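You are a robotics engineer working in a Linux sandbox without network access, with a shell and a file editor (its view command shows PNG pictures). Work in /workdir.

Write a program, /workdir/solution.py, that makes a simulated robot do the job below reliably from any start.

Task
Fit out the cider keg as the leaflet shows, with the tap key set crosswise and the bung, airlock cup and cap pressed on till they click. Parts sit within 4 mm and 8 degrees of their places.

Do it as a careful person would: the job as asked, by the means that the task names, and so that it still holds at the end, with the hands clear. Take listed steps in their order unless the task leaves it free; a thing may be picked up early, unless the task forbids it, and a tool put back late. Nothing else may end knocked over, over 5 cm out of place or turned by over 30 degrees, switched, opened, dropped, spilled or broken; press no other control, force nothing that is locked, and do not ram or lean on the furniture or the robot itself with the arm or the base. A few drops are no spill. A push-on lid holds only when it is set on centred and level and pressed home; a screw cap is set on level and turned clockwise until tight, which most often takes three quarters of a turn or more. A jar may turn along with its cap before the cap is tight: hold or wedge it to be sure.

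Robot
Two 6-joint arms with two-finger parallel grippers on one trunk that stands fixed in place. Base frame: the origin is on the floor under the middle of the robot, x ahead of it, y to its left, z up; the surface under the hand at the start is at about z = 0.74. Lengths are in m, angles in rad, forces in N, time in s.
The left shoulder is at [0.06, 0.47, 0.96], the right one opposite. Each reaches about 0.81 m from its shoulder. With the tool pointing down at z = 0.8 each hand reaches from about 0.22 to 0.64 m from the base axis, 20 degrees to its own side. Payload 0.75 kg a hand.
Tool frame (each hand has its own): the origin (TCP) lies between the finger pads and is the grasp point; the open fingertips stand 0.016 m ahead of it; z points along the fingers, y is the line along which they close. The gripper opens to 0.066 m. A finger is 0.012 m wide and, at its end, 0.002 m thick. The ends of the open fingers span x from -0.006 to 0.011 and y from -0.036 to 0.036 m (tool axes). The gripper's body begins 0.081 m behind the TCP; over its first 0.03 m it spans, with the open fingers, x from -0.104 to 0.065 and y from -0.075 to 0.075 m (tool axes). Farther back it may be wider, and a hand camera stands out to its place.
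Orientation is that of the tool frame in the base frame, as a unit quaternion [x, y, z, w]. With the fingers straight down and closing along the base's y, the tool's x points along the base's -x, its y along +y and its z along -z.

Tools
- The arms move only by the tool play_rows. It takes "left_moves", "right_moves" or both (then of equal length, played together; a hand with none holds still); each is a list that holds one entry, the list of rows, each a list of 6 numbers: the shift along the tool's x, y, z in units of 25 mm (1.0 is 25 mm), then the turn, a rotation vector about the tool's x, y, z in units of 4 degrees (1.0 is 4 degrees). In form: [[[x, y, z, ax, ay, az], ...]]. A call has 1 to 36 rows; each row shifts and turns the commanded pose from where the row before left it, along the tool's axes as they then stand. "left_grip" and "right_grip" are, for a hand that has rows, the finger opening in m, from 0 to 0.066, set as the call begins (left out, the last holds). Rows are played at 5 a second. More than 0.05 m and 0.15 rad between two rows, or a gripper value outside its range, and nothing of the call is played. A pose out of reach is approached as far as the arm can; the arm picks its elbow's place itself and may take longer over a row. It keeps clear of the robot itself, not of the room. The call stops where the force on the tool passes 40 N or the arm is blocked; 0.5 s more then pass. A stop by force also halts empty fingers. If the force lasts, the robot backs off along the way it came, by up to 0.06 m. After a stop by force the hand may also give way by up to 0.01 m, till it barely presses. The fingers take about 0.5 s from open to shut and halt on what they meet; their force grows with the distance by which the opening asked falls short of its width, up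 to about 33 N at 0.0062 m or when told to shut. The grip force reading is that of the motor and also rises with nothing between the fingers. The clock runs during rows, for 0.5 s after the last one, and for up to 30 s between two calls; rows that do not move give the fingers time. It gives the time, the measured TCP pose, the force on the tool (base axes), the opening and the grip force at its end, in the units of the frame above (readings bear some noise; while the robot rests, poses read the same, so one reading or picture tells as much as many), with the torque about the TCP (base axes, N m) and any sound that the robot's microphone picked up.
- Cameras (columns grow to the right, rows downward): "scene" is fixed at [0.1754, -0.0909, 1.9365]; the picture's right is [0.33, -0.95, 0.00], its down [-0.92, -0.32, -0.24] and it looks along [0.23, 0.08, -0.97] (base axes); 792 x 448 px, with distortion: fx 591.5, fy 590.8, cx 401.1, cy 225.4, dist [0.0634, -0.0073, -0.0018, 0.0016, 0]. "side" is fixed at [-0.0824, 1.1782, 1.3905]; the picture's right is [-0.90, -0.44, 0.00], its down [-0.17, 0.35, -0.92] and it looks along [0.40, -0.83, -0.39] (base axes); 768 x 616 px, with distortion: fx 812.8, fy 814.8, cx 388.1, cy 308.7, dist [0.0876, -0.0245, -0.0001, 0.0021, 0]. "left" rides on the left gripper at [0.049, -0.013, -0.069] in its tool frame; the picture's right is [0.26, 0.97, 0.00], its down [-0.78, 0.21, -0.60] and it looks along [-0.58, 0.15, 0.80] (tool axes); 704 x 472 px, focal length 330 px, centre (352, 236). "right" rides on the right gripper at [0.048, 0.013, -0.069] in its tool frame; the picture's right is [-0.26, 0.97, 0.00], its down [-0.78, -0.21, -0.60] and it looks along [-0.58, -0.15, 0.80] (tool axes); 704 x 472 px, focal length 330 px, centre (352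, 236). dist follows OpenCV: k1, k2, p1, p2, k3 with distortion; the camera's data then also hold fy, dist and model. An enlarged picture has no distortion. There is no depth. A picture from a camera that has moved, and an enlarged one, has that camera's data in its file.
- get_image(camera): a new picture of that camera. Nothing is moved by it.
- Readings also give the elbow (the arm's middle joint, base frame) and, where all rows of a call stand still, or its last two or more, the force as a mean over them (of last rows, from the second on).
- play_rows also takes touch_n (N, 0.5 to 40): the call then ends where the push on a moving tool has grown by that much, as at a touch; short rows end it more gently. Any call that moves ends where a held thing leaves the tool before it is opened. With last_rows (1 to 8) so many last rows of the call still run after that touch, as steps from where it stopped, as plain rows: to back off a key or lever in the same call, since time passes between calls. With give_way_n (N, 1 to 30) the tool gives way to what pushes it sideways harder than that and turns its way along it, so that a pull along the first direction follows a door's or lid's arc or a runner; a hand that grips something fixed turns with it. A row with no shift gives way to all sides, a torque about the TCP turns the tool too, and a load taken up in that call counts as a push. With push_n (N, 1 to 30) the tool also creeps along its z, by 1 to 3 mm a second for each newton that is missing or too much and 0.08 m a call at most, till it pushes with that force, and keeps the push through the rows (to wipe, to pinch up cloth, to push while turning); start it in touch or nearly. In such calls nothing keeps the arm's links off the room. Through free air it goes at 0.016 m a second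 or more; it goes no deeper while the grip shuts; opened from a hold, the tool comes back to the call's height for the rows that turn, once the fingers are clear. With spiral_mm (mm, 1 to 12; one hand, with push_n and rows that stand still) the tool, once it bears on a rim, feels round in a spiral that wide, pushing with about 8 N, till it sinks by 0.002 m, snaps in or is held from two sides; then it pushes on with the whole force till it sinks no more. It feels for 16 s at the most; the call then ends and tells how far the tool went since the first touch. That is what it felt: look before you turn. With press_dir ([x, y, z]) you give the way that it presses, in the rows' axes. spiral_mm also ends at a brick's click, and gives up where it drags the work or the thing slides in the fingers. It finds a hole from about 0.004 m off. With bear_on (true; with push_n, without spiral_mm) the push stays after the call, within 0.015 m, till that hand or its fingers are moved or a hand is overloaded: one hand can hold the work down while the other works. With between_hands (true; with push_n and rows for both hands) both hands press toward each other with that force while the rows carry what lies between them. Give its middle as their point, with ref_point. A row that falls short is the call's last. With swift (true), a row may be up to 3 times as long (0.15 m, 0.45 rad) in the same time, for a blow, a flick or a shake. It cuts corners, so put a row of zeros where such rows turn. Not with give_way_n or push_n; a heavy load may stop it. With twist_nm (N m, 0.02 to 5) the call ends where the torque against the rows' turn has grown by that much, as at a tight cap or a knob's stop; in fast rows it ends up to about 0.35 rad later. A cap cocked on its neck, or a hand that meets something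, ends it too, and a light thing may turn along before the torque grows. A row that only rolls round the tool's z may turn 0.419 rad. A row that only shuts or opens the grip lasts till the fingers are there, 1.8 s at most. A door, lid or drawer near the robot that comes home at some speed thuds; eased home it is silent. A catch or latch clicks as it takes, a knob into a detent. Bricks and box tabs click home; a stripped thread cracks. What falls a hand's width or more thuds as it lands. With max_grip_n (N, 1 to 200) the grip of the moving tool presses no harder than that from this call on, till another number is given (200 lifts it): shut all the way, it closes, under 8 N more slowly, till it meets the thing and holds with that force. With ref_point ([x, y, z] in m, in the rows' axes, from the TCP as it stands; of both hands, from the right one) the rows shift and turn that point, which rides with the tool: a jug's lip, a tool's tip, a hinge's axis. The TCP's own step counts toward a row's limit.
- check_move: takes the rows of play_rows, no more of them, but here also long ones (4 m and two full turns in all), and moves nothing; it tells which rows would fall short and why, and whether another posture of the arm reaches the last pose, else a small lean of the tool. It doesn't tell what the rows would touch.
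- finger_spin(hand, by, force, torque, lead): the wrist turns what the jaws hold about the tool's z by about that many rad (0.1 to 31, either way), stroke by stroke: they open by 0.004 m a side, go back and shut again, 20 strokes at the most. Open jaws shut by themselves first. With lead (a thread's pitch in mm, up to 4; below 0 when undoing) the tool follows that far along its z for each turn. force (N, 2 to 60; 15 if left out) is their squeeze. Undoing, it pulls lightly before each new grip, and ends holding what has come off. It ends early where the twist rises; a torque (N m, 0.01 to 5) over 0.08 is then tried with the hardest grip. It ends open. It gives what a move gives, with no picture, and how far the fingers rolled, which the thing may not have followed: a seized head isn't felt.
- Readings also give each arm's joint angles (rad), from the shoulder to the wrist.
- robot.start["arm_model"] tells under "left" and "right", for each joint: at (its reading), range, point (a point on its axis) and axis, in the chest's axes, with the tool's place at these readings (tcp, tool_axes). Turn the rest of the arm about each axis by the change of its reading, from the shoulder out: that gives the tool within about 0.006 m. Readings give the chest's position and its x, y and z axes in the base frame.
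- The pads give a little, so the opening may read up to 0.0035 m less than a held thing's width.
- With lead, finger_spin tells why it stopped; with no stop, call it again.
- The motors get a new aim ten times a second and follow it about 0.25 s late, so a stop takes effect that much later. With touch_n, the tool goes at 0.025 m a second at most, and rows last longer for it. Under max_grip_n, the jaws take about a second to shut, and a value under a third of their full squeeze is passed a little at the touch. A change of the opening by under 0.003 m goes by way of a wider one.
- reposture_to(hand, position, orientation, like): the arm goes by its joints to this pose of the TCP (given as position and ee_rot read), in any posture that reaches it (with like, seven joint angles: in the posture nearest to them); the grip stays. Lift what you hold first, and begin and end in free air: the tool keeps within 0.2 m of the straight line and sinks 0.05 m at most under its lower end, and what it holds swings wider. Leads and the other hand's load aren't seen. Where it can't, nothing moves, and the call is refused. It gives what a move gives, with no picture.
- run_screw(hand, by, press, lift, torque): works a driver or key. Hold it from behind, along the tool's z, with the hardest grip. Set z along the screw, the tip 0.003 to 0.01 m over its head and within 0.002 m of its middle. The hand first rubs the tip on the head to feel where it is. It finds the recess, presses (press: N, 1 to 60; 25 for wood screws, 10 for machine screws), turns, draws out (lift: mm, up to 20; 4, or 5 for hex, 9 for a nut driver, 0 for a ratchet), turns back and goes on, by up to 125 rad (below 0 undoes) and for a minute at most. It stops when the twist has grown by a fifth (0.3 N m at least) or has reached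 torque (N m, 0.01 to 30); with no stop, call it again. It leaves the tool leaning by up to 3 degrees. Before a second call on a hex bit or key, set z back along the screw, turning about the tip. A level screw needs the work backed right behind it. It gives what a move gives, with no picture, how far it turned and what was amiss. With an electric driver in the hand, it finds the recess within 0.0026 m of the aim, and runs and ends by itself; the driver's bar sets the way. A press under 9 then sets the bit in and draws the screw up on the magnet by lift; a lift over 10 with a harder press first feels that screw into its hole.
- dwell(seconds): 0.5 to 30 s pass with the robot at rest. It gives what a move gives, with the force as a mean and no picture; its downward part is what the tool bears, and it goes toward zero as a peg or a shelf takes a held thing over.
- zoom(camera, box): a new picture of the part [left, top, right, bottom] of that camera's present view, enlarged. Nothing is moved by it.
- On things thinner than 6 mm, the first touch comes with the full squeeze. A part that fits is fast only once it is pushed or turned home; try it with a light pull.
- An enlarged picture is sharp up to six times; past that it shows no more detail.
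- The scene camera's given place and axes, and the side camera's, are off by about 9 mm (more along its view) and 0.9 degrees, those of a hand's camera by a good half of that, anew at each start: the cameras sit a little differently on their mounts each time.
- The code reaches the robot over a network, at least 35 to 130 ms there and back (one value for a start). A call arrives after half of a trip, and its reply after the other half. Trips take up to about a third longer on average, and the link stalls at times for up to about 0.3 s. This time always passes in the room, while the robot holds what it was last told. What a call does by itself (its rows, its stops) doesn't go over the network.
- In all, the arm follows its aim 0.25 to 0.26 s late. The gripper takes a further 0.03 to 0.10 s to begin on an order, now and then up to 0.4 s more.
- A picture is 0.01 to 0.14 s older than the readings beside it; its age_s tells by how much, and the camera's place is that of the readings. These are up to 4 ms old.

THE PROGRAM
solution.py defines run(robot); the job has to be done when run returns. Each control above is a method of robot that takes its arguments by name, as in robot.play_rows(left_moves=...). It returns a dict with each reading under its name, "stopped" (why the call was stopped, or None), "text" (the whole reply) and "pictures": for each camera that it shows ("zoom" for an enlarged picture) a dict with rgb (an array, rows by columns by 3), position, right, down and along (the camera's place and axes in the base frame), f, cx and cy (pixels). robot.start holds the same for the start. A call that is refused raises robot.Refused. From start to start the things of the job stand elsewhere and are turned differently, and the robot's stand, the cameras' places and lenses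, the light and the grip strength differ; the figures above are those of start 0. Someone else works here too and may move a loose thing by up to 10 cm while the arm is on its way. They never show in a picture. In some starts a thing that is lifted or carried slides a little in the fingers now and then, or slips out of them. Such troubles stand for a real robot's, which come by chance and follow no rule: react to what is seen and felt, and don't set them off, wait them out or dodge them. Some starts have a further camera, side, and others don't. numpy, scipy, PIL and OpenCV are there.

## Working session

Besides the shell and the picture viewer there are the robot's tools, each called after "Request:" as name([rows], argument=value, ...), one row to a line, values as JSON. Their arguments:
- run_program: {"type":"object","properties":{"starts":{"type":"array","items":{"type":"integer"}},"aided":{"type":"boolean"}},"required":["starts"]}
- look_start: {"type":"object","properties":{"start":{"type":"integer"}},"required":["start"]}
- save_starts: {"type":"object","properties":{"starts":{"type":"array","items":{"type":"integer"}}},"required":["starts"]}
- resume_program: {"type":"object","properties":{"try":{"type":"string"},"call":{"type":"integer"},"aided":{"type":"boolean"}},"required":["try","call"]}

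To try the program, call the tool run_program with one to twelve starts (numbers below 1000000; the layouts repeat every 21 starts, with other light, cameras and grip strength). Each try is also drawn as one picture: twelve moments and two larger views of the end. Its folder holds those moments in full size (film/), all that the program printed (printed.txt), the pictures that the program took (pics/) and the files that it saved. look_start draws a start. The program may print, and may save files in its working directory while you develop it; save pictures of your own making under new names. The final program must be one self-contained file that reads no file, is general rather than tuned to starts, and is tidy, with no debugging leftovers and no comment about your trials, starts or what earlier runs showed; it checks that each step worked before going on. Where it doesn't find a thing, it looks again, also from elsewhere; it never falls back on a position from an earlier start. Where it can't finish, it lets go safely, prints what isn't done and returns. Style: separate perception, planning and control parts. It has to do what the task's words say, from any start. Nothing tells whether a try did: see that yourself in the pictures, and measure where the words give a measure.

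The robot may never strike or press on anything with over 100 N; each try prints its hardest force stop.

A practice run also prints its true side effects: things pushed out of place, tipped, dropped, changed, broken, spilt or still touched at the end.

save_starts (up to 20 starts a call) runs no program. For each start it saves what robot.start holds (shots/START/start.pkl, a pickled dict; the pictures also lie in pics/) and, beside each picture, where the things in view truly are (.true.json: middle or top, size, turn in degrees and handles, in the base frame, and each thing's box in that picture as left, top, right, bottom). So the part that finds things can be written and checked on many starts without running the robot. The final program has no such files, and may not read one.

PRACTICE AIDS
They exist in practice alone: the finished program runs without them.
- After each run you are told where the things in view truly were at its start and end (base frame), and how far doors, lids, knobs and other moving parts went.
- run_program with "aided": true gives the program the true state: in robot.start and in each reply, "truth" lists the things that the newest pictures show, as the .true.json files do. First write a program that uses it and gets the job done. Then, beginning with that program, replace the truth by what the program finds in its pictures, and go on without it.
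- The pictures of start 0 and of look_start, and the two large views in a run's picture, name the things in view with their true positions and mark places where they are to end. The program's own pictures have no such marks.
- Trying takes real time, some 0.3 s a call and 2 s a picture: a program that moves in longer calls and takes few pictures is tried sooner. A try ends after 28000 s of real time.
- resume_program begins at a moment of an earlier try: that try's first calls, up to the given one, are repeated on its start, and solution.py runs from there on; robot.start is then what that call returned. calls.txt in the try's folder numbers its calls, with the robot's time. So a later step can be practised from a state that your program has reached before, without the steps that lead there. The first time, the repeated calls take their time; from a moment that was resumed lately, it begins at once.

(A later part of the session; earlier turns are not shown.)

```bash
cd /workdir; cat dev/ctx.sh; grep -n "def straying" -A8 src/*.py; for s in 100 104; do echo == $s; dev/ctx.sh 050_start$s "cup is stuck" 28 3 190; done
```

```text
#!/bin/bash
# ctx.sh run pattern before after
grep -B${3:-8} -A${4:-2} -E "$2" /workdir/runs/$1/log.txt | grep -v "^Setback" | cut -c1-${5:-125}
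src/f_plan.py:148:def straying(move):
src/f_plan.py-149-    """How far a move takes the keg out of place, as a share of what may be left at the end."""
src/f_plan.py-150-    points = np.array([np.zeros(3), SHAPES["keg"].middle])
src/f_plan.py-151-    shift = np.linalg.norm(apply(move, points) - points, axis=1).max()
src/f_plan.py-152-    return max(shift / (45 * MM), abs(heading_of(move)) / (27 * DEG))
src/f_plan.py-153-
src/f_plan.py-154-
src/f_plan.py-155-class Choice:
src/f_plan.py-156-    """One way of doing a thing with one hand. The tool's frame and the move are in the thing's frame."""
== 100
#267 t=370 WATCH left cup
   #268 move l 537mm short[0.5 -1.4 -1.0][0.0 -0.2 -0.1] F[-9.9 5.2 -2.9]
      watch True dist 283 el 32 az 94
   #269 see r/keg 0.60 n80 d[-0.1 -0.1 0.1][0.0 -0.0 0.0] sd[0.6 0.5 0.5]
   #269 see r/bung 0.66 n61 d[0.1 -0.1 -0.2][-0.1 0.1 -0.0] sd[0.5 0.5 0.6]
   #269 see r/cup 0.54 n171 d[-0.0 -0.0 -0.0][-0.0 0.0 0.0] sd[2.8 3.2 2.0]
   #270 see l/keg 0.88 n113 d[-0.5 -0.4 0.5][-0.1 0.0 0.1] sd[1.1 1.0 1.0]
   #270 see l/bung 0.87 n106 d[-0.2 -0.4 0.5][-0.0 -0.1 0.0] sd[0.6 0.6 0.6]
   #270 see l/cup 0.59 n83 d[0.3 0.1 0.1][-0.0 0.0 0.0] sd[0.7 0.7 0.7]
      cup in seat: [0.3 0.0 35.2] tilt [-0.3 -0.3] sd [0.4 0.4 0.3]
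#270 t=375 ENTER right cup
   #271 move r 9mm short[-0.7 0.6 0.7][0.1 -0.2 -0.1] F[10.0 10.8 3.9]
   #272 move r 11mm short[-1.1 0.3 -3.7][-0.1 0.2 0.2] F[12.6 11.4 4.2]
   #273 see r/keg 0.59 n89 d[-0.1 -0.0 -0.0][0.0 -0.0 0.0] sd[0.5 0.5 0.5]
   #273 see r/bung 0.56 n86 d[0.0 0.1 0.1][-0.0 -0.1 0.0] sd[0.5 0.5 0.5]
   #273 see r/cup 0.55 n171 d[-0.1 -0.0 0.0][0.0 0.0 -0.0] sd[2.8 3.2 2.0]
   #274 see l/keg 0.89 n114 d[-0.1 0.2 -0.1][-0.1 0.0 0.1] sd[0.6 0.6 0.5]
   #274 see l/bung 0.85 n106 d[-0.1 -0.1 0.1][-0.0 -0.0 0.0] sd[0.5 0.5 0.5]
   #274 see l/cup 0.60 n77 d[0.1 -0.0 0.1][-0.1 0.1 0.0] sd[0.6 0.6 0.6]
      cup in seat: [0.9 -0.6 18.3] tilt [-0.3 0.0] sd [0.3 0.4 0.3]
   #275 move r 10mm short[0.1 0.1 -8.7][-0.3 0.6 -0.2] F[11.8 9.8 6.8]
   #276 see r/keg 0.59 n90 d[-0.1 -0.0 -0.1][0.0 -0.0 0.1] sd[0.5 0.5 0.5]
   #276 see r/bung 0.55 n92 d[0.2 0.0 -0.1][0.0 -0.1 0.0] sd[0.5 0.5 0.5]
   #276 see r/cup 0.55 n168 d[-0.1 -0.1 -0.0][-0.0 0.0 0.0] sd[2.8 3.2 2.0]
   #277 see l/keg 0.89 n114 d[-0.0 0.1 -0.0][-0.1 0.0 0.1] sd[0.5 0.6 0.5]
   #277 see l/bung 0.87 n106 d[-0.0 -0.1 0.0][0.0 -0.0 0.0] sd[0.5 0.5 0.5]
   #277 see l/cup 0.58 n77 d[-0.0 -0.1 0.2][-0.1 0.1 0.0] sd[0.6 0.6 0.6]
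      cup in seat: [0.8 -0.2 17.4] tilt [-0.4 0.3] sd [0.3 0.4 0.3]
#277 SETBACK the cup is stuck
#277 t=381 GET_CLEAR
   #278 grip l 66 -> 66.0 F0
   #279 move r 30mm short[-1.0 -0.8 -0.1][-0.1 0.1 0.1] F[-12.0 -11.9 -6.0]
== 104
   #222 see l/bung 0.87 n60 d[0.1 -0.2 -0.1][0.0 -0.0 -0.0] sd[0.5 0.5 0.6]
   #222 see l/cup 0.61 n170 d[-0.1 -0.0 0.0][-0.0 0.1 0.0] sd[2.0 3.3 2.0]
   #223 see r/keg 0.85 n129 d[-0.3 -0.2 -0.0][0.0 0.0 -0.0] sd[1.0 0.8 0.8]
   #223 see r/bung 0.91 n101 d[0.1 0.3 0.2][-0.0 0.0 0.0] sd[0.6 0.6 0.6]
   #223 see r/cup 0.73 n75 d[0.0 0.3 0.1][0.2 0.1 -0.0] sd[0.6 0.6 0.7]
      cup in seat: [0.9 -0.2 39.7] tilt [0.0 0.3] sd [0.3 0.4 0.3]
#223 t=307 ENTER left cup
   #224 move l 14mm short[-0.3 -1.8 0.7][0.1 0.0 -0.1] F[8.7 -17.7 3.2]
   #225 move l 2mm short[0.9 -0.0 -2.2][0.2 -0.0 0.0] F[-9.3 16.2 -5.2]
   #226 move l 2mm short[-0.9 0.8 -2.1][0.4 0.1 -0.0] F[-5.8 10.0 -1.3]
   #227 move l 2mm short[1.3 1.1 0.3][-0.1 -0.0 0.0] F[-0.8 1.4 0.6]
   #228 move l 2mm short[0.3 0.3 3.2][-0.0 -0.4 -0.0] F[5.7 -13.3 2.5]
   #229 move l 9mm short[-0.1 -0.3 -2.7][-0.3 0.2 0.1] F[8.2 -15.8 2.7]
   #230 see l/keg 0.68 n91 d[0.0 -0.0 -0.0][0.1 -0.0 -0.0] sd[0.5 0.5 0.5]
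   #230 see l/bung 0.69 n96 d[-0.0 -0.3 -0.2][0.0 0.0 -0.0] sd[0.5 0.5 0.5]
   #230 see l/cup 0.61 n169 d[0.1 -0.2 0.0][-0.2 -0.1 0.0] sd[1.9 3.3 2.0]
   #231 see r/keg 0.83 n118 d[-0.2 -0.3 -0.1][0.1 -0.0 -0.0] sd[0.6 0.6 0.5]
   #231 see r/bung 0.77 n100 d[-0.1 -0.1 -0.1][0.0 0.0 -0.0] sd[0.5 0.5 0.5]
   #231 see r/cup 0.71 n71 d[-0.0 0.2 0.0][0.2 0.1 -0.0] sd[0.6 0.6 0.6]
      cup in seat: [1.1 0.0 17.9] tilt [0.1 -0.2] sd [0.3 0.4 0.3]
   #232 move l 10mm short[0.1 -0.6 -7.8][0.3 0.5 0.1] F[7.2 -15.0 5.9]
   #233 see l/keg 0.69 n88 d[-0.0 -0.0 0.1][-0.0 -0.0 -0.1] sd[0.5 0.5 0.5]
   #233 see l/bung 0.70 n96 d[0.1 -0.1 -0.1][0.1 0.0 -0.0] sd[0.5 0.5 0.5]
   #233 see l/cup 0.62 n164 d[-0.3 0.5 -0.0][0.5 0.3 0.0] sd[1.9 3.3 2.0]
   #234 see r/keg 0.82 n117 d[-0.1 -0.2 -0.1][0.1 -0.0 -0.0] sd[0.5 0.6 0.5]
   #234 see r/bung 0.76 n100 d[-0.0 -0.0 -0.1][-0.0 0.0 0.0] sd[0.5 0.5 0.5]
   #234 see r/cup 0.71 n71 d[-0.1 0.1 -0.0][0.2 0.2 0.0] sd[0.5 0.6 0.6]
      cup in seat: [0.9 0.0 17.5] tilt [0.2 0.1] sd [0.3 0.3 0.3]
#234 SETBACK the cup is stuck
#234 t=317 GET_CLEAR
   #235 grip r 66 -> 66.1 F0
   #236 move l 30mm short[-0.0 -0.6 0.5][-0.2 -0.1 -0.2] F[-8.4 17.1 -5.5]
```

```bash
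cd /workdir; dev/ctx.sh 050_start100 "left the tool" 14 25 190; for s in 100 101 102 103 104 105 106 107 108 109 110 111; do echo -n "$s: "; grep -o "snap\|pop\|thud" runs/050_start$s/log.txt | tr '\n' ' '; echo; done
```

```text
#107 t=164 GRASP thermometer L x0 z25 w6 p180 o28 c7.1
   #108 grip l 28 -> 28.0 F0
   #109 move l 379mm short[0.8 -0.6 0.2][-0.1 -0.2 -0.3] F[-7.1 2.6 -0.1]
   #110 see l/thermometer 0.80 n45 d[0.1 -1.7 0.5][-0.4 0.0 -0.5] sd[1.0 1.4 2.3]
   #111 move l 54mm short[-1.6 0.8 -0.6][0.2 0.1 -0.1] F[1.3 -1.9 4.2]
   #112 see l/thermometer 0.79 n64 d[0.4 -0.8 -0.1][0.1 -0.0 -0.4] sd[0.6 0.6 0.8]
   #113 move l 35mm short[-0.7 0.1 -0.4][0.2 -0.0 0.1] F[1.9 -0.7 3.3]
   #114 see l/thermometer 0.79 n76 d[0.1 -0.5 -0.2][0.0 -0.1 -0.4] sd[0.5 0.5 0.6]
   #115 move l 20mm short[0.5 1.0 1.7][-0.2 -0.1 0.1] F[0.0 0.1 2.6]
   #116 move l 2mm short[0.9 0.1 1.2][0.0 -0.1 0.1] F[6.6 -3.2 -4.8]
   #117 grip l 0 -> 4.7 F26
   #118 move l 45mm short[-1.4 0.2 0.5][0.1 -0.0 -0.1] F[-0.4 -0.3 -6.6]
   #119 see l/thermometer 0.85 n37 d[-0.6 0.0 0.2][0.4 -1.0 0.0] sd[1.5 0.9 1.1]
#119 t=185 PASS_OVER thermometer
   #120 TEXT stopped in row 9 (left hand): the held thing left the tool; the commanded pose is now the measured one
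#120 SETBACK the left arm was stopped: stopped in row 9 (left hand): the held thing left the tool; the commanded pose is now the measured one
#120 t=188 GET_CLEAR
   #121 grip l 9 -> 8.0 F0
   #122 grip r 66 -> 66.0 F0
#122 t=189 SURVEY
   #123 move l 494mm short[1.4 -2.0 -3.5][-0.2 0.3 0.3] F[5.8 3.8 2.6]
   #125 see s/keg 0.92 n178 d[-0.0 -0.1 0.2][-0.0 0.0 -0.0] sd[0.5 0.5 0.8]
   #126 see s/leaflet 0.92 n71 d[0.1 0.0 0.4][-0.0 -0.2 -0.0] sd[0.6 0.6 0.9]
   #127 see s/tall block 0.83 n133 d[0.1 0.2 -0.7][-0.0 0.1 -0.0] sd[0.5 0.6 0.9]
   #128 see s/low block 0.87 n118 d[0.0 0.0 -0.4][0.1 0.0 0.0] sd[0.5 0.5 0.8]
   #129 see s/key 0.82 n61 d[0.0 -0.2 -0.2][0.0 0.2 -0.1] sd[0.5 0.6 0.8]
   #130 see s/bung 0.93 n104 d[-0.0 0.1 -0.2][-0.0 0.0 0.0] sd[0.6 0.9 2.1]
   #131 see s/cap 0.92 n129 d[0.1 0.1 -0.1][0.0 0.0 -0.0] sd[0.5 0.5 1.9]
   #132 see s/bell 0.93 n81 d[0.0 -0.0 0.3][-0.0 0.0 0.0] sd[0.5 0.5 2.4]
   #133 search scene thermometer [423.5 222.6 777.4] tilt 180
   #134 see s/cup 0.71 n104 d[-0.0 -0.0 -0.6][0.0 -0.0 0.0] sd[0.5 0.5 2.1]
#134 t=194 SEARCH_BY_HAND
#134 t=194 FIT thermometer
#134 t=194 PICK thermometer
#134 t=194 GRASP thermometer L x0 z25 w6 p180 o28 c7.1
   #135 grip l 28 -> 28.0 F0
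   #136 move l 473mm short[-3.2 -0.4 0.6][0.0 0.0 -0.5] F[-3.5 1.3 0.8]
   #137 see l/thermometer 0.73 n45 d[0.6 -0.8 0.2][0.0 -0.2 -0.3] sd[0.7 1.3 2.4]
   #138 move l 54mm short[2.7 -1.2 1.3][-0.2 -0.5 0.3] F[-1.9 0.5 3.4]
   #139 see l/thermometer 0.75 n74 d[-0.2 -0.4 -0.2][0.1 0.0 -0.1] sd[0.5 0.6 0.8]
   #140 move l 34mm short[0.2 -0.7 -0.3][-0.0 -0.2 0.1] F[-0.7 1.0 3.6]
100: snap snap snap 
101: snap snap snap 
102: snap snap pop snap snap pop snap 
103: snap snap pop snap snap 
104: snap snap snap 
105: snap snap pop snap snap 
106: snap snap snap 
107: snap snap snap 
108: snap snap snap 
109: snap snap snap 
110: snap snap snap 
111: snap snap snap 
```

```bash
cd /workdir; for s in 102 103 105; do echo == $s; grep -v " see " runs/050_start$s/log.txt | grep -B9 -A3 "pop" | cut -c1-150; done; grep -n "SEATS = " -B22 -A12 src/b_shapes.py
```

```text
== 102
      watch True dist 278 el 44 az 108
      bell in seat: [0.7 -1.1 49.2] tilt [-0.4 0.5] sd [0.4 0.4 0.4]
#330 t=438 ENTER right bell
   #331 move r 5mm short[-0.3 -0.3 -2.6][-0.1 -0.1 0.2] F[11.9 13.9 4.5]
   #332 move r 3mm short[-0.2 -0.1 -0.7][-0.1 -0.0 0.2] F[10.4 14.1 3.2]
   #333 move r 13mm short[-0.4 -0.1 0.9][-0.3 0.2 0.2] F[10.4 13.5 3.0]
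      bell in seat: [0.1 -0.1 31.2] tilt [0.2 -0.1] sd [0.3 0.4 0.4]
   #336 move r 25mm short[-1.6 -1.1 2.6][0.1 -0.2 0.3] F[-0.7 -0.4 3.2]
      bell in seat: [-0.3 1.0 3.2] tilt [-0.2 0.2] sd [0.3 0.3 0.4]
   #339 TEXT heard: pop
   #339 grip r 44 -> 44.1 F0
   #340 move r 55mm short[-1.0 -1.7 -0.2][-0.4 0.2 -0.0] F[8.3 11.1 1.5]
      bell in seat: [0.2 0.3 1.4] tilt [3.4 3.4] sd [0.3 0.3 0.4]
--
      cap in seat: [-0.1 0.3 1.0] tilt [0.1 -0.3] sd [0.3 0.3 0.3]
   #408 move r 20mm short[0.7 1.3 0.1][-0.1 -0.0 0.2] F[12.5 17.4 5.6]
   #409 move r 1mm short[-1.2 -1.2 0.9][0.2 -0.2 0.2] F[-11.6 -15.9 -6.8]
   #410 move r 2mm short[1.7 -0.7 -1.3][-0.3 0.1 -0.3] F[12.5 15.7 4.0]
   #411 move r 2mm short[-1.1 0.8 2.5][0.1 -0.2 0.0] F[-11.6 -14.2 -6.2]
   #412 move r 3mm short[-0.4 0.5 0.7][0.4 0.2 0.1] F[-1.9 -3.9 -3.5]
   #413 TEXT heard: snap
   #413 move r 1mm short[1.1 -0.2 2.4][0.2 -0.2 0.1] F[-1.2 -1.0 -4.8]
     #414 tap[-0.8 -0.6 2.6] F[-7.1 -7.2 0.0] lead[2.0 24.5 0.0 -5.0 0.0 0.0]
   #415 TEXT heard: pop
     #415 tap[-0.6 -1.1 15.2] F[10.1 13.8 5.0] lead[2.0 -16.8 -5.0 -4.0 7.0 0.0]
   #416 move r 25mm short[0.2 -0.2 1.7][-0.1 -0.0 -0.1] F[-12.3 -14.5 -8.2]
#416 t=545 PRESS bung
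== 103
      cup in seat: [0.1 -0.1 0.7] tilt [-0.1 0.1] sd [0.3 0.3 0.3]
   #273 move r 15mm short[-1.2 -0.0 -6.0][-0.1 0.2 0.1] F[11.0 11.6 6.1]
      cup in seat: [0.1 -0.1 0.8] tilt [-0.1 0.1] sd [0.3 0.3 0.3]
   #276 move r 26mm short[0.5 -1.6 2.8][-0.4 -0.3 -0.2] F[7.3 8.8 0.8]
   #277 move r 3mm short[0.1 1.0 1.7][0.4 -0.1 -0.2] F[-2.2 -3.4 -5.4]
   #278 move r 2mm short[0.1 -0.9 -0.4][-0.1 0.2 -0.2] F[2.4 2.0 -2.6]
   #279 move r 1mm short[0.8 -0.1 2.3][0.1 -0.1 0.0] F[12.7 15.8 4.4]
   #280 TEXT heard: snap
     #280 tap[-1.1 -0.2 0.4] F[-11.7 -12.4 -2.2] lead[0.0 22.5 -2.0 3.0 -2.0 -1.0]
   #281 TEXT heard: pop
     #281 tap[-2.2 0.8 6.5] F[1.3 0.2 -4.4] lead[-2.0 -30.8 -2.0 3.0 -4.0 -1.0]
   #282 move r 25mm short[-0.4 1.1 3.9][0.5 -0.3 0.3] F[-13.2 -15.5 -6.6]
#282 t=395 PRESS bung
== 105
   #244 grip l 0 -> 0.0 F24
   #245 move l 138mm short[0.8 1.5 -0.9][0.3 -0.2 0.3] F[-12.5 11.2 -7.7]
      cup in seat: [-0.1 -0.1 0.9] tilt [-0.1 -0.1] sd [0.3 0.3 0.4]
   #248 move l 36mm short[-0.6 0.1 -1.9][0.1 0.2 -0.2] F[12.3 -12.4 6.0]
      cup in seat: [-0.1 -0.2 0.8] tilt [-0.1 -0.1] sd [0.3 0.3 0.3]
   #251 move l 22mm short[-0.5 0.4 -1.6][-0.0 0.1 -0.0] F[12.6 -11.2 4.7]
   #252 move l 2mm short[-0.4 0.3 -0.4][-0.1 0.1 0.1] F[11.7 -12.0 4.3]
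   #253 move l 1mm short[0.2 0.8 -0.3][0.3 0.1 -0.1] F[12.5 -12.4 4.1]
     #254 tap[0.6 -0.5 4.4] F[0.6 -0.4 3.7] lead[0.0 24.0 -1.0 0.0 0.0 0.0]
   #255 TEXT heard: snap, pop
     #255 tap[-0.2 -0.4 13.8] F[-0.3 1.4 -4.8] lead[0.0 -29.1 9.0 2.0 -10.0 0.0]
   #256 move l 25mm short[0.1 0.4 1.4][-0.1 -0.3 -0.1] F[-12.1 10.6 -7.5]
#256 t=363 PRESS bung
```

```bash
cd /workdir; cat src/f_plan.py
```

```text
# ======================================================================================
# Planning: grips, hand-overs, viewpoints and paths
# ======================================================================================

class Seat:
    """Where a part belongs: on which thing, at which pose, and how far it slides in.

    fall: how far above its place it is let go. A part that clicks and falls is then pressed
    with the fingertips, because a hand that grips it would pry the parts below it loose.
    hold: the height at which it can be gripped in its seat, under the parts on top of it.
    """

    def __init__(self, base, position, depth, turn=0, clicks=False, fall=0, hold=None):
        self.base, self.depth, self.clicks, self.fall, self.hold = base, depth * MM, clicks, fall * MM, hold
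        self.frame = pose(np.array(position) * MM, rot_about(2, turn * DEG))


SEATS = {"key": Seat("keg", (141.7, 0, 52), 24, turn=90),
         "thermometer": Seat("keg", (-51.8, 0, 123), 60),
         "bung": Seat("keg", (0, 0, 162.9), 17, clicks=True, hold=28),
         "cup": Seat("bung", (0, 0, 8.3), 22, clicks=True, fall=8, hold=38),
         "bell": Seat("cup", (0, 0, 39), 40, fall=6),
         "cap": Seat("cup", (0, 0, 64), 8, clicks=True, fall=6)}


class Grip:
    """A way to hold a part: the tool's pose in the part's frame, and the width it closes on.

    pitch is the angle from the part's downward axis to the fingers; above zero the hand's
    camera faces the part's lower end. With a roll, the fingers close along the part's axis.
    """

    def __init__(self, point, width, pitch, turn=0, roll=0, cost=0.0, fits=True):
        axes = leaning(turn * DEG, pitch * DEG) @ rot_about(2, roll * DEG)
        self.frame, self.width = pose(np.array(point) * MM - axes @ PAD, axes), width * MM
        self.fits = fits and 0 <= pitch <= 90
        self.cost = cost + (0.5 * ((pitch - 30) / 30) ** 2 if self.fits else 1.0)

    def opening(self, room):
        return min(self.width + 2 * room, WIDEST)


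def grips_at(point, width, pitches, **more):
    return [Grip(point, width, pitch, **more) for pitch in pitches]


def endwise(point, width, turns=(0,)):
    return [Grip(point, width, 90, turn, roll, cost=1.5, fits=False) for turn in turns for roll in (90, -90)]


FROM_ABOVE = [0, 15, 30, 40, 45, 50, 55, 60, 70, 80, 90, -20, -45, -70]
FROM_BELOW = [90, 115, 135, 145, 155, 180, -155, -145, -135, -115, -90]
GRIPS = {"key": [*grips_at((0, 0, 40), 12, FROM_ABOVE), *grips_at((0, 0, 40), 44, FROM_ABOVE, turn=90, cost=0.4),
                 *grips_at((-15, 0, 40), 12, FROM_ABOVE[1:11], cost=0.8),
                 *grips_at((15, 0, 40), 12, [-30, -50, -70, -90], cost=0.8),
                 *grips_at((0, 0, 11), 14, FROM_BELOW, fits=False),
                 *grips_at((0, 0, 11), 14, FROM_BELOW, turn=90, fits=False),
                 *endwise((-18, 0, 40), 12, (0, 40, -40, 65, -65, 90, -90))],
         "thermometer": [*grips_at((0, 0, 70), 40, FROM_ABOVE), *grips_at((0, 0, 25), 6, FROM_BELOW, fits=False),
                         *grips_at((0, 0, 11), 6, FROM_BELOW, cost=0.6, fits=False),
                         *grips_at((0, 0, 48), 6, [90, -90, 115, -115], fits=False), *endwise((-14, 0, 69.5), 13)],
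         "bung": [*grips_at((0, 0, 29.5), 36, FROM_ABOVE), *grips_at((0, 0, 8), 26, FROM_BELOW, fits=False),
                  *endwise((-3, 0, 15), 30)],
         "cup": [*grips_at((0, 0, 58), 36, FROM_ABOVE), *grips_at((0, 0, 34), 36, FROM_BELOW, fits=False)],
         "bell": [*grips_at((0, 0, 41), 22, FROM_ABOVE), *grips_at((0, 0, 10), 22, FROM_BELOW, fits=False),
                  *endwise((-7, 0, 22.5), 45)],
         "cap": [*grips_at((0, 0, 17), 42, FROM_ABOVE), *grips_at((0, 0, 8), 42, FROM_BELOW, fits=False),
                 *endwise((-17, 0, 13.5), 27)]}

# The table, its far corner with the bottle and the glasses, and the robot's own stand.
FIXTURES = Shape(box((-300, 1000), (-700, 700), (640, 740)), box((735, 1000), (465, 750), (740, 1060)), *STAND.solids)
STEADY_TILTS = {"key": [0, 80], "thermometer": [180, 74], "bung": [0, 180], "cup": [180, 90],
                "bell": [0, 180], "cap": [0, 180]}
ROOMS = (11 * MM, 4.5 * MM)
STAND_OFF, LIFT, HOVER = 55 * MM, 45 * MM, 5 * MM
LEAST_CLEARANCE, EASY_CLEARANCE = 1.0 * MM, 14 * MM
HAND_OVER_COST = 6.0
SHALLOW, SHALLOW_COST = 5 * MM, 2.5
KEG_GYRATION = 100 * MM


def spins(name, step=10):
    """The turns about its axis that leave a part looking the same."""
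    return pose(rotation=rot_about(2, np.arange(0, 360, 180 if name == "key" else step) * DEG))


def backed(tool, by):
    return shifted(tool, -by * tool[..., :3, 2])


@functools.lru_cache(None)
def outline(name):
    """A part as small balls in its own frame."""
    points = np.vstack([SHAPES[name].edges(np.array(eye), 7 * MM)[0] for eye in ((1.0, 0, 0), (0, 1.0, 0))])
    return np.c_[np.unique(points.round(4), axis=0), np.full(len(np.unique(points.round(4), axis=0)), 0.5 * MM)]


def gap(centres, radii, obstacles):
    """For each set of balls, the least distance to the obstacles (shape, pose), up to 60 mm."""
    least = np.full(centres.shape[:-2], 60 * MM)
    for shape, frame in obstacles:
        near = np.linalg.norm(centres - apply(frame, shape.middle), axis=-1) < shape.radius + radii + least[..., None]
        distance = np.full(near.shape, np.inf)
        distance[near] = shape.distance(apply(inverse(frame), centres[near]), 0.11)
        least = np.minimum(least, (distance - radii).min(-1))
    return least


def padded(balls):
    """The radii of balls on the hand, grown with their distance from the fingertips."""
    return balls[:, 3] + 0.035 * np.maximum(np.linalg.norm(balls[:, :3], axis=1) - 25 * MM, 0)


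def tightness(clearance):
    return np.where(clearance > LEAST_CLEARANCE, 1.5 * np.maximum(1 - clearance / EASY_CLEARANCE, 0) ** 2, np.inf)


def hands_apart(taker, taken_opening, giver, held_opening):
    """The cost of the taker's tool coming to its poses beside the giver's, and of the giver leaving."""
    balls, costs = hand_balls(round(taken_opening / MM)), []
    relative = inverse(giver) @ taker
    for opening, frames in ((held_opening, (relative, backed(relative, 25 * MM))),
                            (held_opening + 2 * ROOMS[1], (relative, shifted(relative, 20 * MM * UP)))):
        centres = apply(np.stack(frames), balls[:, :3])
        costs.append(gap(centres, padded(balls), [(hand_shape(round(opening / MM)), np.eye(4))]).min(0))
    return 2 * tightness(np.minimum(*costs) - 1.5 * MM)


@functools.lru_cache(None)
def hand_over_costs(name):
    """What it costs to pass a part from each grip (rows) to each grip (columns)."""
    grips, turns = GRIPS[name], spins(name, 45)
    return np.array([[hands_apart(turns @ taker.frame, taker.opening(ROOMS[0]), giver.frame, giver.width).min()
                      for taker in grips] for giver in grips]) + HAND_OVER_COST


def keg_pushes():
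    """Pushes on the keg's side: tool poses to start from, and the keg's step for each metre pushed."""
    for x, end in itertools.product((-84, -60, 0, 60, 84), (1, -1)):
        point = np.array([x, end * (np.sqrt(barrel_radius(x) ** 2 - 20 ** 2) + HOVER / MM), 116]) * MM
        turns = leaning((np.arange(-60, 61, 20)[:, None] - 90 * end) * DEG, np.arange(20, 81, 10) * DEG).reshape(-1, 3, 3)
        spin = -end * point[0] / KEG_GYRATION ** 2
        yield pose(point - turns @ FINGERTIP, turns), np.array([0, -end, 0, 0, 0, spin]) / (1 + (spin * KEG_GYRATION) ** 2)


def straying(move):
    """How far a move takes the keg out of place, as a share of what may be left at the end."""
    points = np.array([np.zeros(3), SHAPES["keg"].middle])
    shift = np.linalg.norm(apply(move, points) - points, axis=1).max()
    return max(shift / (45 * MM), abs(heading_of(move)) / (27 * DEG))


class Choice:
    """One way of doing a thing with one hand. The tool's frame and the move are in the thing's frame."""

    def __init__(self, cost, side=None, grip=None, frame=None, opening=None, move=None):
        self.cost, self.side, self.grip, self.frame, self.opening, self.move = cost, side, grip, frame, opening, move

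    def total(self):
        return self.cost + self.grip.cost


class Planner:
    """Chooses poses and paths from the belief. All joint angles here are the true ones."""

    def __init__(self, belief):
        self.belief, self.arms = belief, belief.arms
        self.random = np.random.default_rng(0)

    def posture(self, side):
        return self.belief.joints[side] + self.belief.value[side]

    def load(self, side):
        return next((name for name in PARTS if name in self.belief and self.belief.parent[name] == side), None)

    def obstacles(self, *but):
        return [(FIXTURES, np.eye(4)), *self.belief.things(*but)]

    def clearance(self, side, joints, opening, obstacles, load=None):
        """How far the arm, with a load (name, pose in the hand), stays from the obstacles."""
        balls = hand_balls(round(opening / MM))
        if load is not None:
            points = outline(load[0])
            balls = np.vstack([balls, np.c_[apply(load[1], points[:, :3]), points[:, 3]]])
        elbow, wrist, tool, _ = self.arms[side].chain(joints)
        forearm = wrist[..., None, :] + np.linspace(0.15, 1, 6)[:, None] * (elbow - wrist)[..., None, :]
        return gap(np.concatenate([apply(tool, balls[:, :3]), forearm], -2), np.r_[padded(balls), [42 * MM] * 6],
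                   obstacles)

    def strain(self, side, tools):
        """The joints for sequences of poses (steps, ..., 4, 4) and how awkward each sequence is."""
        arm = self.arms[side]
        joints = arm.joints(tools)
        ease = arm.ease(joints).min(0)
        smooth = np.nan_to_num(np.abs(np.diff(joints, axis=0)).max((0, -1), initial=0), nan=9) < 1.0
        twist = np.nan_to_num(0.1 * joints[0, ..., 3] ** 2 + 0.03 * joints[0, ..., 5] ** 2)
        cramp = 2 * np.maximum(1 - ease / 0.5, 0) ** 2 + 60 * np.maximum(0.1 - ease, 0)
        return joints, np.where((ease > 0.025) & smooth, twist + cramp, np.inf)

    def rate(self, side, tools, width, obstacles, lifted=None, load=None):
        """The cost and the finger opening for reaching each tool pose along its z.

        lifted: where the tool goes with the load; only the shut hand has to fit there.
        """
        steps = [tools, backed(tools, 0.35 * STAND_OFF), backed(tools, STAND_OFF)]
        joints, cost = self.strain(side, np.stack(steps[::-1] + [tools] + (lifted or [])))
        some, opening = np.isfinite(cost), np.zeros(len(tools))
        if not some.any():
            return cost, opening
        options = [min(width + 2 * room, WIDEST) for room in ROOMS]
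        tight = np.array([tightness(self.clearance(side, joints[:3, some], option, obstacles).min(0)) + 0.5 * rank
                          for rank, option in enumerate(options)])
        cost[some] += tight.min(0)
        opening[some] = np.array(options)[tight.argmin(0)]
        some = np.isfinite(cost)
        if lifted and some.any():
            others = [thing for thing in obstacles if thing[0] is not SHAPES[load]]
            cost[some] += 0.5 * tightness(self.clearance(side, joints[4:, some], width, others).min(0))
        return cost, opening

    def best_spin(self, side, name, part, goal, frame, width, obstacles, grip=None):
        """The best turn of a grip (the tool's pose in the part's frame) for moving a part to a goal."""
        frames = spins(name) @ frame
        lifted = [nudged(part, share * step_between(part, goal)) @ frames for share in (0.4, 1)]
        cost, opening = self.rate(side, part @ frames, width, [*obstacles, (SHAPES[name], part)], lifted, name)
        best = cost.argmin()
        return Choice(cost[best], side, grip, frames[best], opening[best])

    def fitting(self, side, name, frame, width):
        """How a hand that holds the part by this grip best sets it into its seat."""
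        seat = SEATS[name]
        part = shifted(self.belief[seat.base] @ seat.frame, seat.fall * UP)
        over = shifted(part, (seat.depth + 15 * MM) * UP)
        return self.best_spin(side, name, part, over, frame, width, self.obstacles(name))

    def nearest(self, name, frames, width):
        """The easiest of some tool poses, given in the frame of a part that stays where it is."""
        frames, best = (spins(name)[:, None] @ np.array(frames)).reshape(-1, 4, 4), Choice(np.inf)
        tools = self.belief[name] @ frames
        for side in SIDES:
            cost, openings = self.rate(side, tools, width, self.obstacles())
            cost += 4 * (1 + tools[:, 2, 2]) + 3 * np.linalg.norm(tools[:, :3, 3] - self.belief[side][:3, 3], axis=1)
            i = cost.argmin()
            best = min(best, Choice(cost[i], side, None, frames[i], openings[i]), key=lambda option: option.cost)
        return best

    def tapping(self, name):
        """The hand and pose that put the shut fingertips just over the top of a part."""
        top = (SHAPES[name].high[2] + HOVER) * UP
        turns = leaning(0, np.arange(10, 75, 10) * DEG)
        return self.nearest(name, pose(top - turns @ FINGERTIP, turns), 0)

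    def holding(self, name):
        """The hand and pose that grip a part in its seat."""
        grips = grips_at((0, 0, SEATS[name].hold), 36, range(30, 85, 10))
        choice = self.nearest(name, [grip.frame for grip in grips], grips[0].width)
        choice.grip = grips[0]
        return choice

    def setting_down(self, side, name, width):
        """A free spot on the table for the part in a hand. The choice's frame is the tool's pose in the room."""
        held, obstacles, best = inverse(self.belief.value[name]), self.obstacles(name), Choice(np.inf)
        draw = self.random.uniform
        for tilts in (STEADY_TILTS[name], range(0, 181, 20)):
            for tilt in self.random.choice(tilts, 80) if best.side is None else ():
                turn = turns_of(tilt, draw(0, 360))
                part = shifted(resting(name, turn, draw((0.28, -0.42), (0.55, 0.42))), 0.6 * HOVER * UP)
                if gap(apply(part, outline(name)[:, :3])[None], 0, self.belief.things(name))[0] > 50 * MM:
                    choice = self.best_spin(side, name, part, shifted(part, LIFT * UP), held, width, obstacles)
                    choice.frame = part @ choice.frame
                    best = min(best, choice, key=lambda option: option.cost)
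        return best

    def parting(self, side, name, grip):
        """The finger opening for letting a part go and drawing back."""
        tool = self.belief[side]
        return self.rate(side, tool[None], grip.width, self.obstacles(name))[1][0] or grip.opening(ROOMS[1])

    def prospects(self, name, hand_overs):
        """For each hand and grip, the cost of fitting the part with at most so many hand-overs."""
        own = np.array([grip.cost for grip in GRIPS[name]])
        costs = {side: own + [self.fitting(side, name, grip.frame, grip.width).cost if grip.fits else np.inf
                              for grip in GRIPS[name]] for side in SIDES}
        for _ in range(hand_overs):
            costs = {side: np.minimum(costs[side], own + (hand_over_costs(name) + costs[other(side)]).min(1))
                     for side in SIDES}
        return costs

    def picking(self, name):
        """The hand and grip to take a part with, so that it can be fitted afterwards."""
        part, obstacles, best = self.belief[name], self.obstacles(name), Choice(np.inf)
        over = shifted(part, (LIFT + (SEATS[name].depth if self.belief.parent[name] else 0)) * UP)
        for hand_overs in (0, 3):
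            options = [(cost + extra, side, grip, backed(grip.frame, short))
                       for side, costs in self.prospects(name, hand_overs).items()
                       for grip, cost in zip(GRIPS[name], costs) for short, extra in ((0, 0), (SHALLOW, SHALLOW_COST))]
            for cost, side, grip, frame in sorted(options, key=lambda option: option[0]):
                if cost < best.cost:
                    choice = self.best_spin(side, name, part, over, frame, grip.width, obstacles, grip)
                    choice.cost += cost
                    best = min(best, choice, key=lambda option: option.cost)
            if best.cost < HAND_OVER_COST + 2:
                break
        return best

    def supposing(self, name, frame):
        """A planner for the room as it would be with a thing at another pose."""
        belief = copy.copy(self.belief)
        belief.value = {**belief.value, name: inverse(belief[belief.parent[name]]) @ frame}
        return Planner(belief)

    def propped(self, name):
        """Whether a part stands against the block that the key is in, and would fall if that were jogged."""
        belief = self.belief
        if not (name in belief and "key" in belief and belief.parent["key"] == "tall block"):
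            return False
        points = apply(belief[name], outline(name)[:, :3])
        return belief[name][2, 2] > 0.9 and gap(points, 0, [(SHAPES["tall block"], belief["tall block"])]) < 10 * MM

    def in_reach(self, name):
        """Whether a part's seat is within easy reach, and the part can be taken where it is."""
        if min(map(min, self.prospects(name, 0).values())) > HAND_OVER_COST:
            return False
        return self.belief.parent[name] is not None or self.picking(name).side is not None

    def key_turning(self):
        """The turn of the key in its block that spares the most trouble later, if any does."""
        key, obstacles, best = self.belief["key"], self.obstacles("key"), Choice(self.picking("key").cost - 1)
        for turn in (-25, 25, -45, 45, -70, 70) if best.cost > HAND_OVER_COST - 1 else ():
            move = pose(rotation=rot_about(2, turn * DEG))
            choice = min((self.best_spin(side, "key", key, key @ move, grip.frame, grip.width, obstacles, grip)
                          for side in SIDES for grip in GRIPS["key"] if grip.fits), key=Choice.total)
            choice.move, choice.cost = move, 0.5 * choice.total()
            if choice.cost < best.cost:
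                choice.cost += self.supposing("key", key @ move).picking("key").cost
                best = min(best, choice, key=lambda option: option.cost)
        return best

    def shoving(self, trouble):
        """The push on the keg's side that lessens trouble(planner) the most, if any does."""
        keg, obstacles, best = self.belief["keg"], self.obstacles(), Choice(trouble(self) - 1)
        others = np.vstack([apply(self.belief[name], outline(name)[:, :3]) for name in SHAPES
                            if name in self.belief and not self.belief.rides_on(name, "keg")])
        for frames, twist in keg_pushes():
            for length in np.array([30, 45, 60, 75]) * MM:
                goal, move = keg @ nudged(np.eye(4), twist * length), nudged(np.eye(4), twist * (length + 1.5 * HOVER))
                gaps = SHAPES["keg"].distance(apply(inverse(np.array([keg, goal])), others), 0.05)
                if (gaps[1] < np.minimum(gaps[0], 15 * MM)).any():
                    break
                costs = {side: 0.5 * self.rate(side, keg @ frames, 0, obstacles, [goal @ frames], "keg")[0] for side in SIDES}
                side = min(SIDES, key=lambda side: costs[side].min())
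                if costs[side].min() < best.cost:
                    cost = costs[side].min() + trouble(self.supposing("keg", goal))
                    if cost < best.cost:
                        best = Choice(cost, side, frame=frames[costs[side].argmin()], move=move)
        return best

    def meeting(self, name, giver, width):
        """Where the giver holds a part out, and how the other hand takes it: (tool pose, choice)."""
        taker, held = other(giver), self.belief.value[name]
        options = []
        for grip, cost in zip(GRIPS[name], self.prospects(name, 2)[taker]):
            if np.isfinite(cost):
                frames = spins(name, 15) @ grip.frame
                costs = cost + hands_apart(frames, grip.opening(ROOMS[0]), inverse(held), width)
                options += [Choice(c, taker, grip, f, grip.opening(ROOMS[0])) for c, f in zip(costs, frames) if c < np.inf]
        options = sorted(options, key=lambda option: option.cost)[:40]
        if not options:
            return None, None
        count, draw = 6000, self.random.uniform
        drawn = self.random.integers(len(options), size=count)
        axes = leaning(draw(-1.2, 1.2, count) - SIDES[giver] * 1.3, draw(0, 1.9, count))
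        offers = pose(draw((0.26, -0.14, 1.0), (0.46, 0.14, 1.2), (count, 3)), axes @ rot_about(2, draw(-3, 3, count)))
        takes = offers @ held @ np.array([option.frame for option in options])[drawn]
        give_joints, give_cost = self.strain(giver, np.stack([offers, backed(offers, STAND_OFF)]))
        take_joints, take_cost = self.strain(taker, np.stack([takes, backed(takes, 1.5 * STAND_OFF)]))
        skyward = (takes @ self.belief.value[taker + " camera"])[:, 2, 2]
        costs = give_cost + take_cost + np.array([option.cost for option in options])[drawn] + np.maximum(skyward + 0.6, 0)
        obstacles = self.obstacles(name)
        for i in np.argsort(costs)[:60]:
            choice, links = options[drawn[i]], self.arms[giver].body(give_joints[0, i], width)[1:]
            if np.isfinite(costs[i]) and min(
                    self.clearance(giver, give_joints[:, i], WIDEST, obstacles, (name, held)).min(),
                    self.clearance(taker, take_joints[:, i], WIDEST, obstacles + links).min()) > 25 * MM:
                return offers[i], choice
        return None, None

    def viewpoints(self, side, point, distances):
        """Free postures from which a hand's camera sees the point past its fingers, the easiest first."""
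        tries, draw = 3000, self.random.uniform
        toward = point - self.arms[side].shoulder
        axes = leaning(np.arctan2(toward[1], toward[0]) + draw(-1.4, 1.4, tries), draw(-0.4, 1.1, tries))
        axes = axes @ rot_about(2, draw(-1.2, 1.2, tries))
        ahead = self.belief.value[side + " camera"][:3, 3] + np.outer(
            draw(*distances, tries), unit(np.array([-0.3, 0.12 * SIDES[side], 0.95])))
        joints, cost = self.strain(side, pose(point - (axes @ ahead[..., None])[..., 0], axes)[None])
        joints = joints[0][np.argsort(cost)[:min(400, np.sum(cost < 1.2))]]
        return joints[self.clearance(side, joints, WIDEST, self.surroundings(side)) > 50 * MM] if len(joints) else joints

    def watching(self, side, name, later):
        """The postures from which a hand's camera tells the most about a part's place on the keg.

        later: the poses that the other hand has yet to take.
        """
        belief, arm = self.belief, self.arms[other(side)]
        points = apply(belief[name], outline(name)[:, :3])
        target = 0.65 * points.mean(0) + 0.35 * apply(belief["keg"], SHAPES["keg"].middle)
        links = [link for tool in later for link in arm.body(arm.joints(tool), WIDEST)]
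        covers = [(*thing, 3 * MM) for thing in belief.things(name) + belief.body(other(side))]
        covers.append((SHAPES[name], belief[name], -0.5 * MM))
        doubt, gains = belief.doubt(name, "keg")[:3, :3] * np.outer([1, 1, 0.6], [1, 1, 0.6]), []
        for joints in self.viewpoints(side, target, (0.26, 0.52))[::4]:
            posed = belief.posed(side, joints)
            eye = posed[side + " camera"][:3, 3]
            share = np.mean(~hidden(points, eye, [*covers, (*posed.body(side)[0], 3 * MM)]))
            if share > 0.15 and self.clearance(side, joints[None], WIDEST, links)[0] > 40 * MM:
                way = unit(points.mean(0) - eye)
                gains.append((share * (np.trace(doubt) - way @ doubt @ way) / (0.4 + np.linalg.norm(target - eye)), joints))
        return [joints for _, joints in sorted(gains, key=lambda pair: -pair[0])[:4]]

    def least_known(self, side, postures, name):
        """The posture in which it is least sure where the hand's camera would see a thing."""
        doubts = [np.diag(self.belief.posed(side, joints).doubt(name, side + " camera")) for joints in postures]
        return postures[np.argmax(doubts @ np.repeat([1, 0.02], 3))]

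    def farthest_clear(self, side, tools):
        """The joints for the last of a row of poses up to which the way is free, or None."""
        joints, load = self.arms[side].joints(np.array(tools)), self.load(side)
        good = np.logical_and.accumulate(self.arms[side].ease(joints) > [0] + [0.1] * (len(tools) - 1))
        if not good[0]:
            return None
        clearance = self.clearance(side, joints[good], self.belief.opening[side], self.surroundings(side),
                                   load and (load, self.belief.value[load]))
        return joints[np.sum(np.logical_and.accumulate(clearance[1:] > min(clearance[0], 15 * MM) - 2 * MM))]

    def elbow_room(self, side, opening):
        """How far the arm and its load now are from everything else, with the fingers so far open."""
        load = self.load(side)
        return self.clearance(side, self.posture(side)[None], opening, self.surroundings(side),
                              load and (load, self.belief.value[load]))[0]

    def surroundings(self, side):
        return self.obstacles(self.load(side)) + self.belief.body(other(side))

    def path(self, side, goal, opening, wanted):
        """Joint waypoints to the goal that keep about the wanted clearance, or None."""
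        start, obstacles, load = self.posture(side), self.surroundings(side), self.load(side)
        load = load and (load, self.belief.value[load])
        arm = self.arms[side]
        ends = self.clearance(side, np.array([start, goal]), opening, obstacles, load)
        low, high = arm.limits[:, 0] + 0.1, arm.limits[:, 1] - 0.1

        def raised(joints, by):
            return np.clip(joints + by * np.array([0, -1, 0.25, 0, 0, 0]), low, high) if by else joints

        lifts = sorted(itertools.product((0, 0.15, 0.35, 0.7), repeat=2), key=sum)
        routes = [[start, raised(start, a), raised(goal, b), goal] for a, b in lifts]
        for _ in range(60):
            vias = [raised(q + self.random.normal(0, 0.25, 6), self.random.uniform(0.1, 0.9)) for q in (start, goal)]
            routes.append([start, *np.where(np.arange(6) == 4, np.maximum(vias, 0.3), vias), goal])
        for share in (1, 0.4):
            for route in routes:
                joints = np.vstack([np.linspace(a, b, 2 + int(np.abs(b - a).max() / 0.03)) for a, b in zip(route, route[1:])])
                steps = np.linalg.norm(np.diff(arm.tool(joints)[:, :3, 3], axis=0), axis=1)
                gone = np.r_[0, np.cumsum(steps)]
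                need = np.minimum(np.minimum(ends[0] - 2 * MM + 0.15 * share * gone,
                                             ends[1] - 2 * MM + 0.15 * share * (gone[-1] - gone)), share * wanted)
                if all((self.clearance(side, joints[part], opening, obstacles, load) >= need[part]).all()
                       for part in (slice(None, None, 5), slice(None))):
                    return joints
        return None
```

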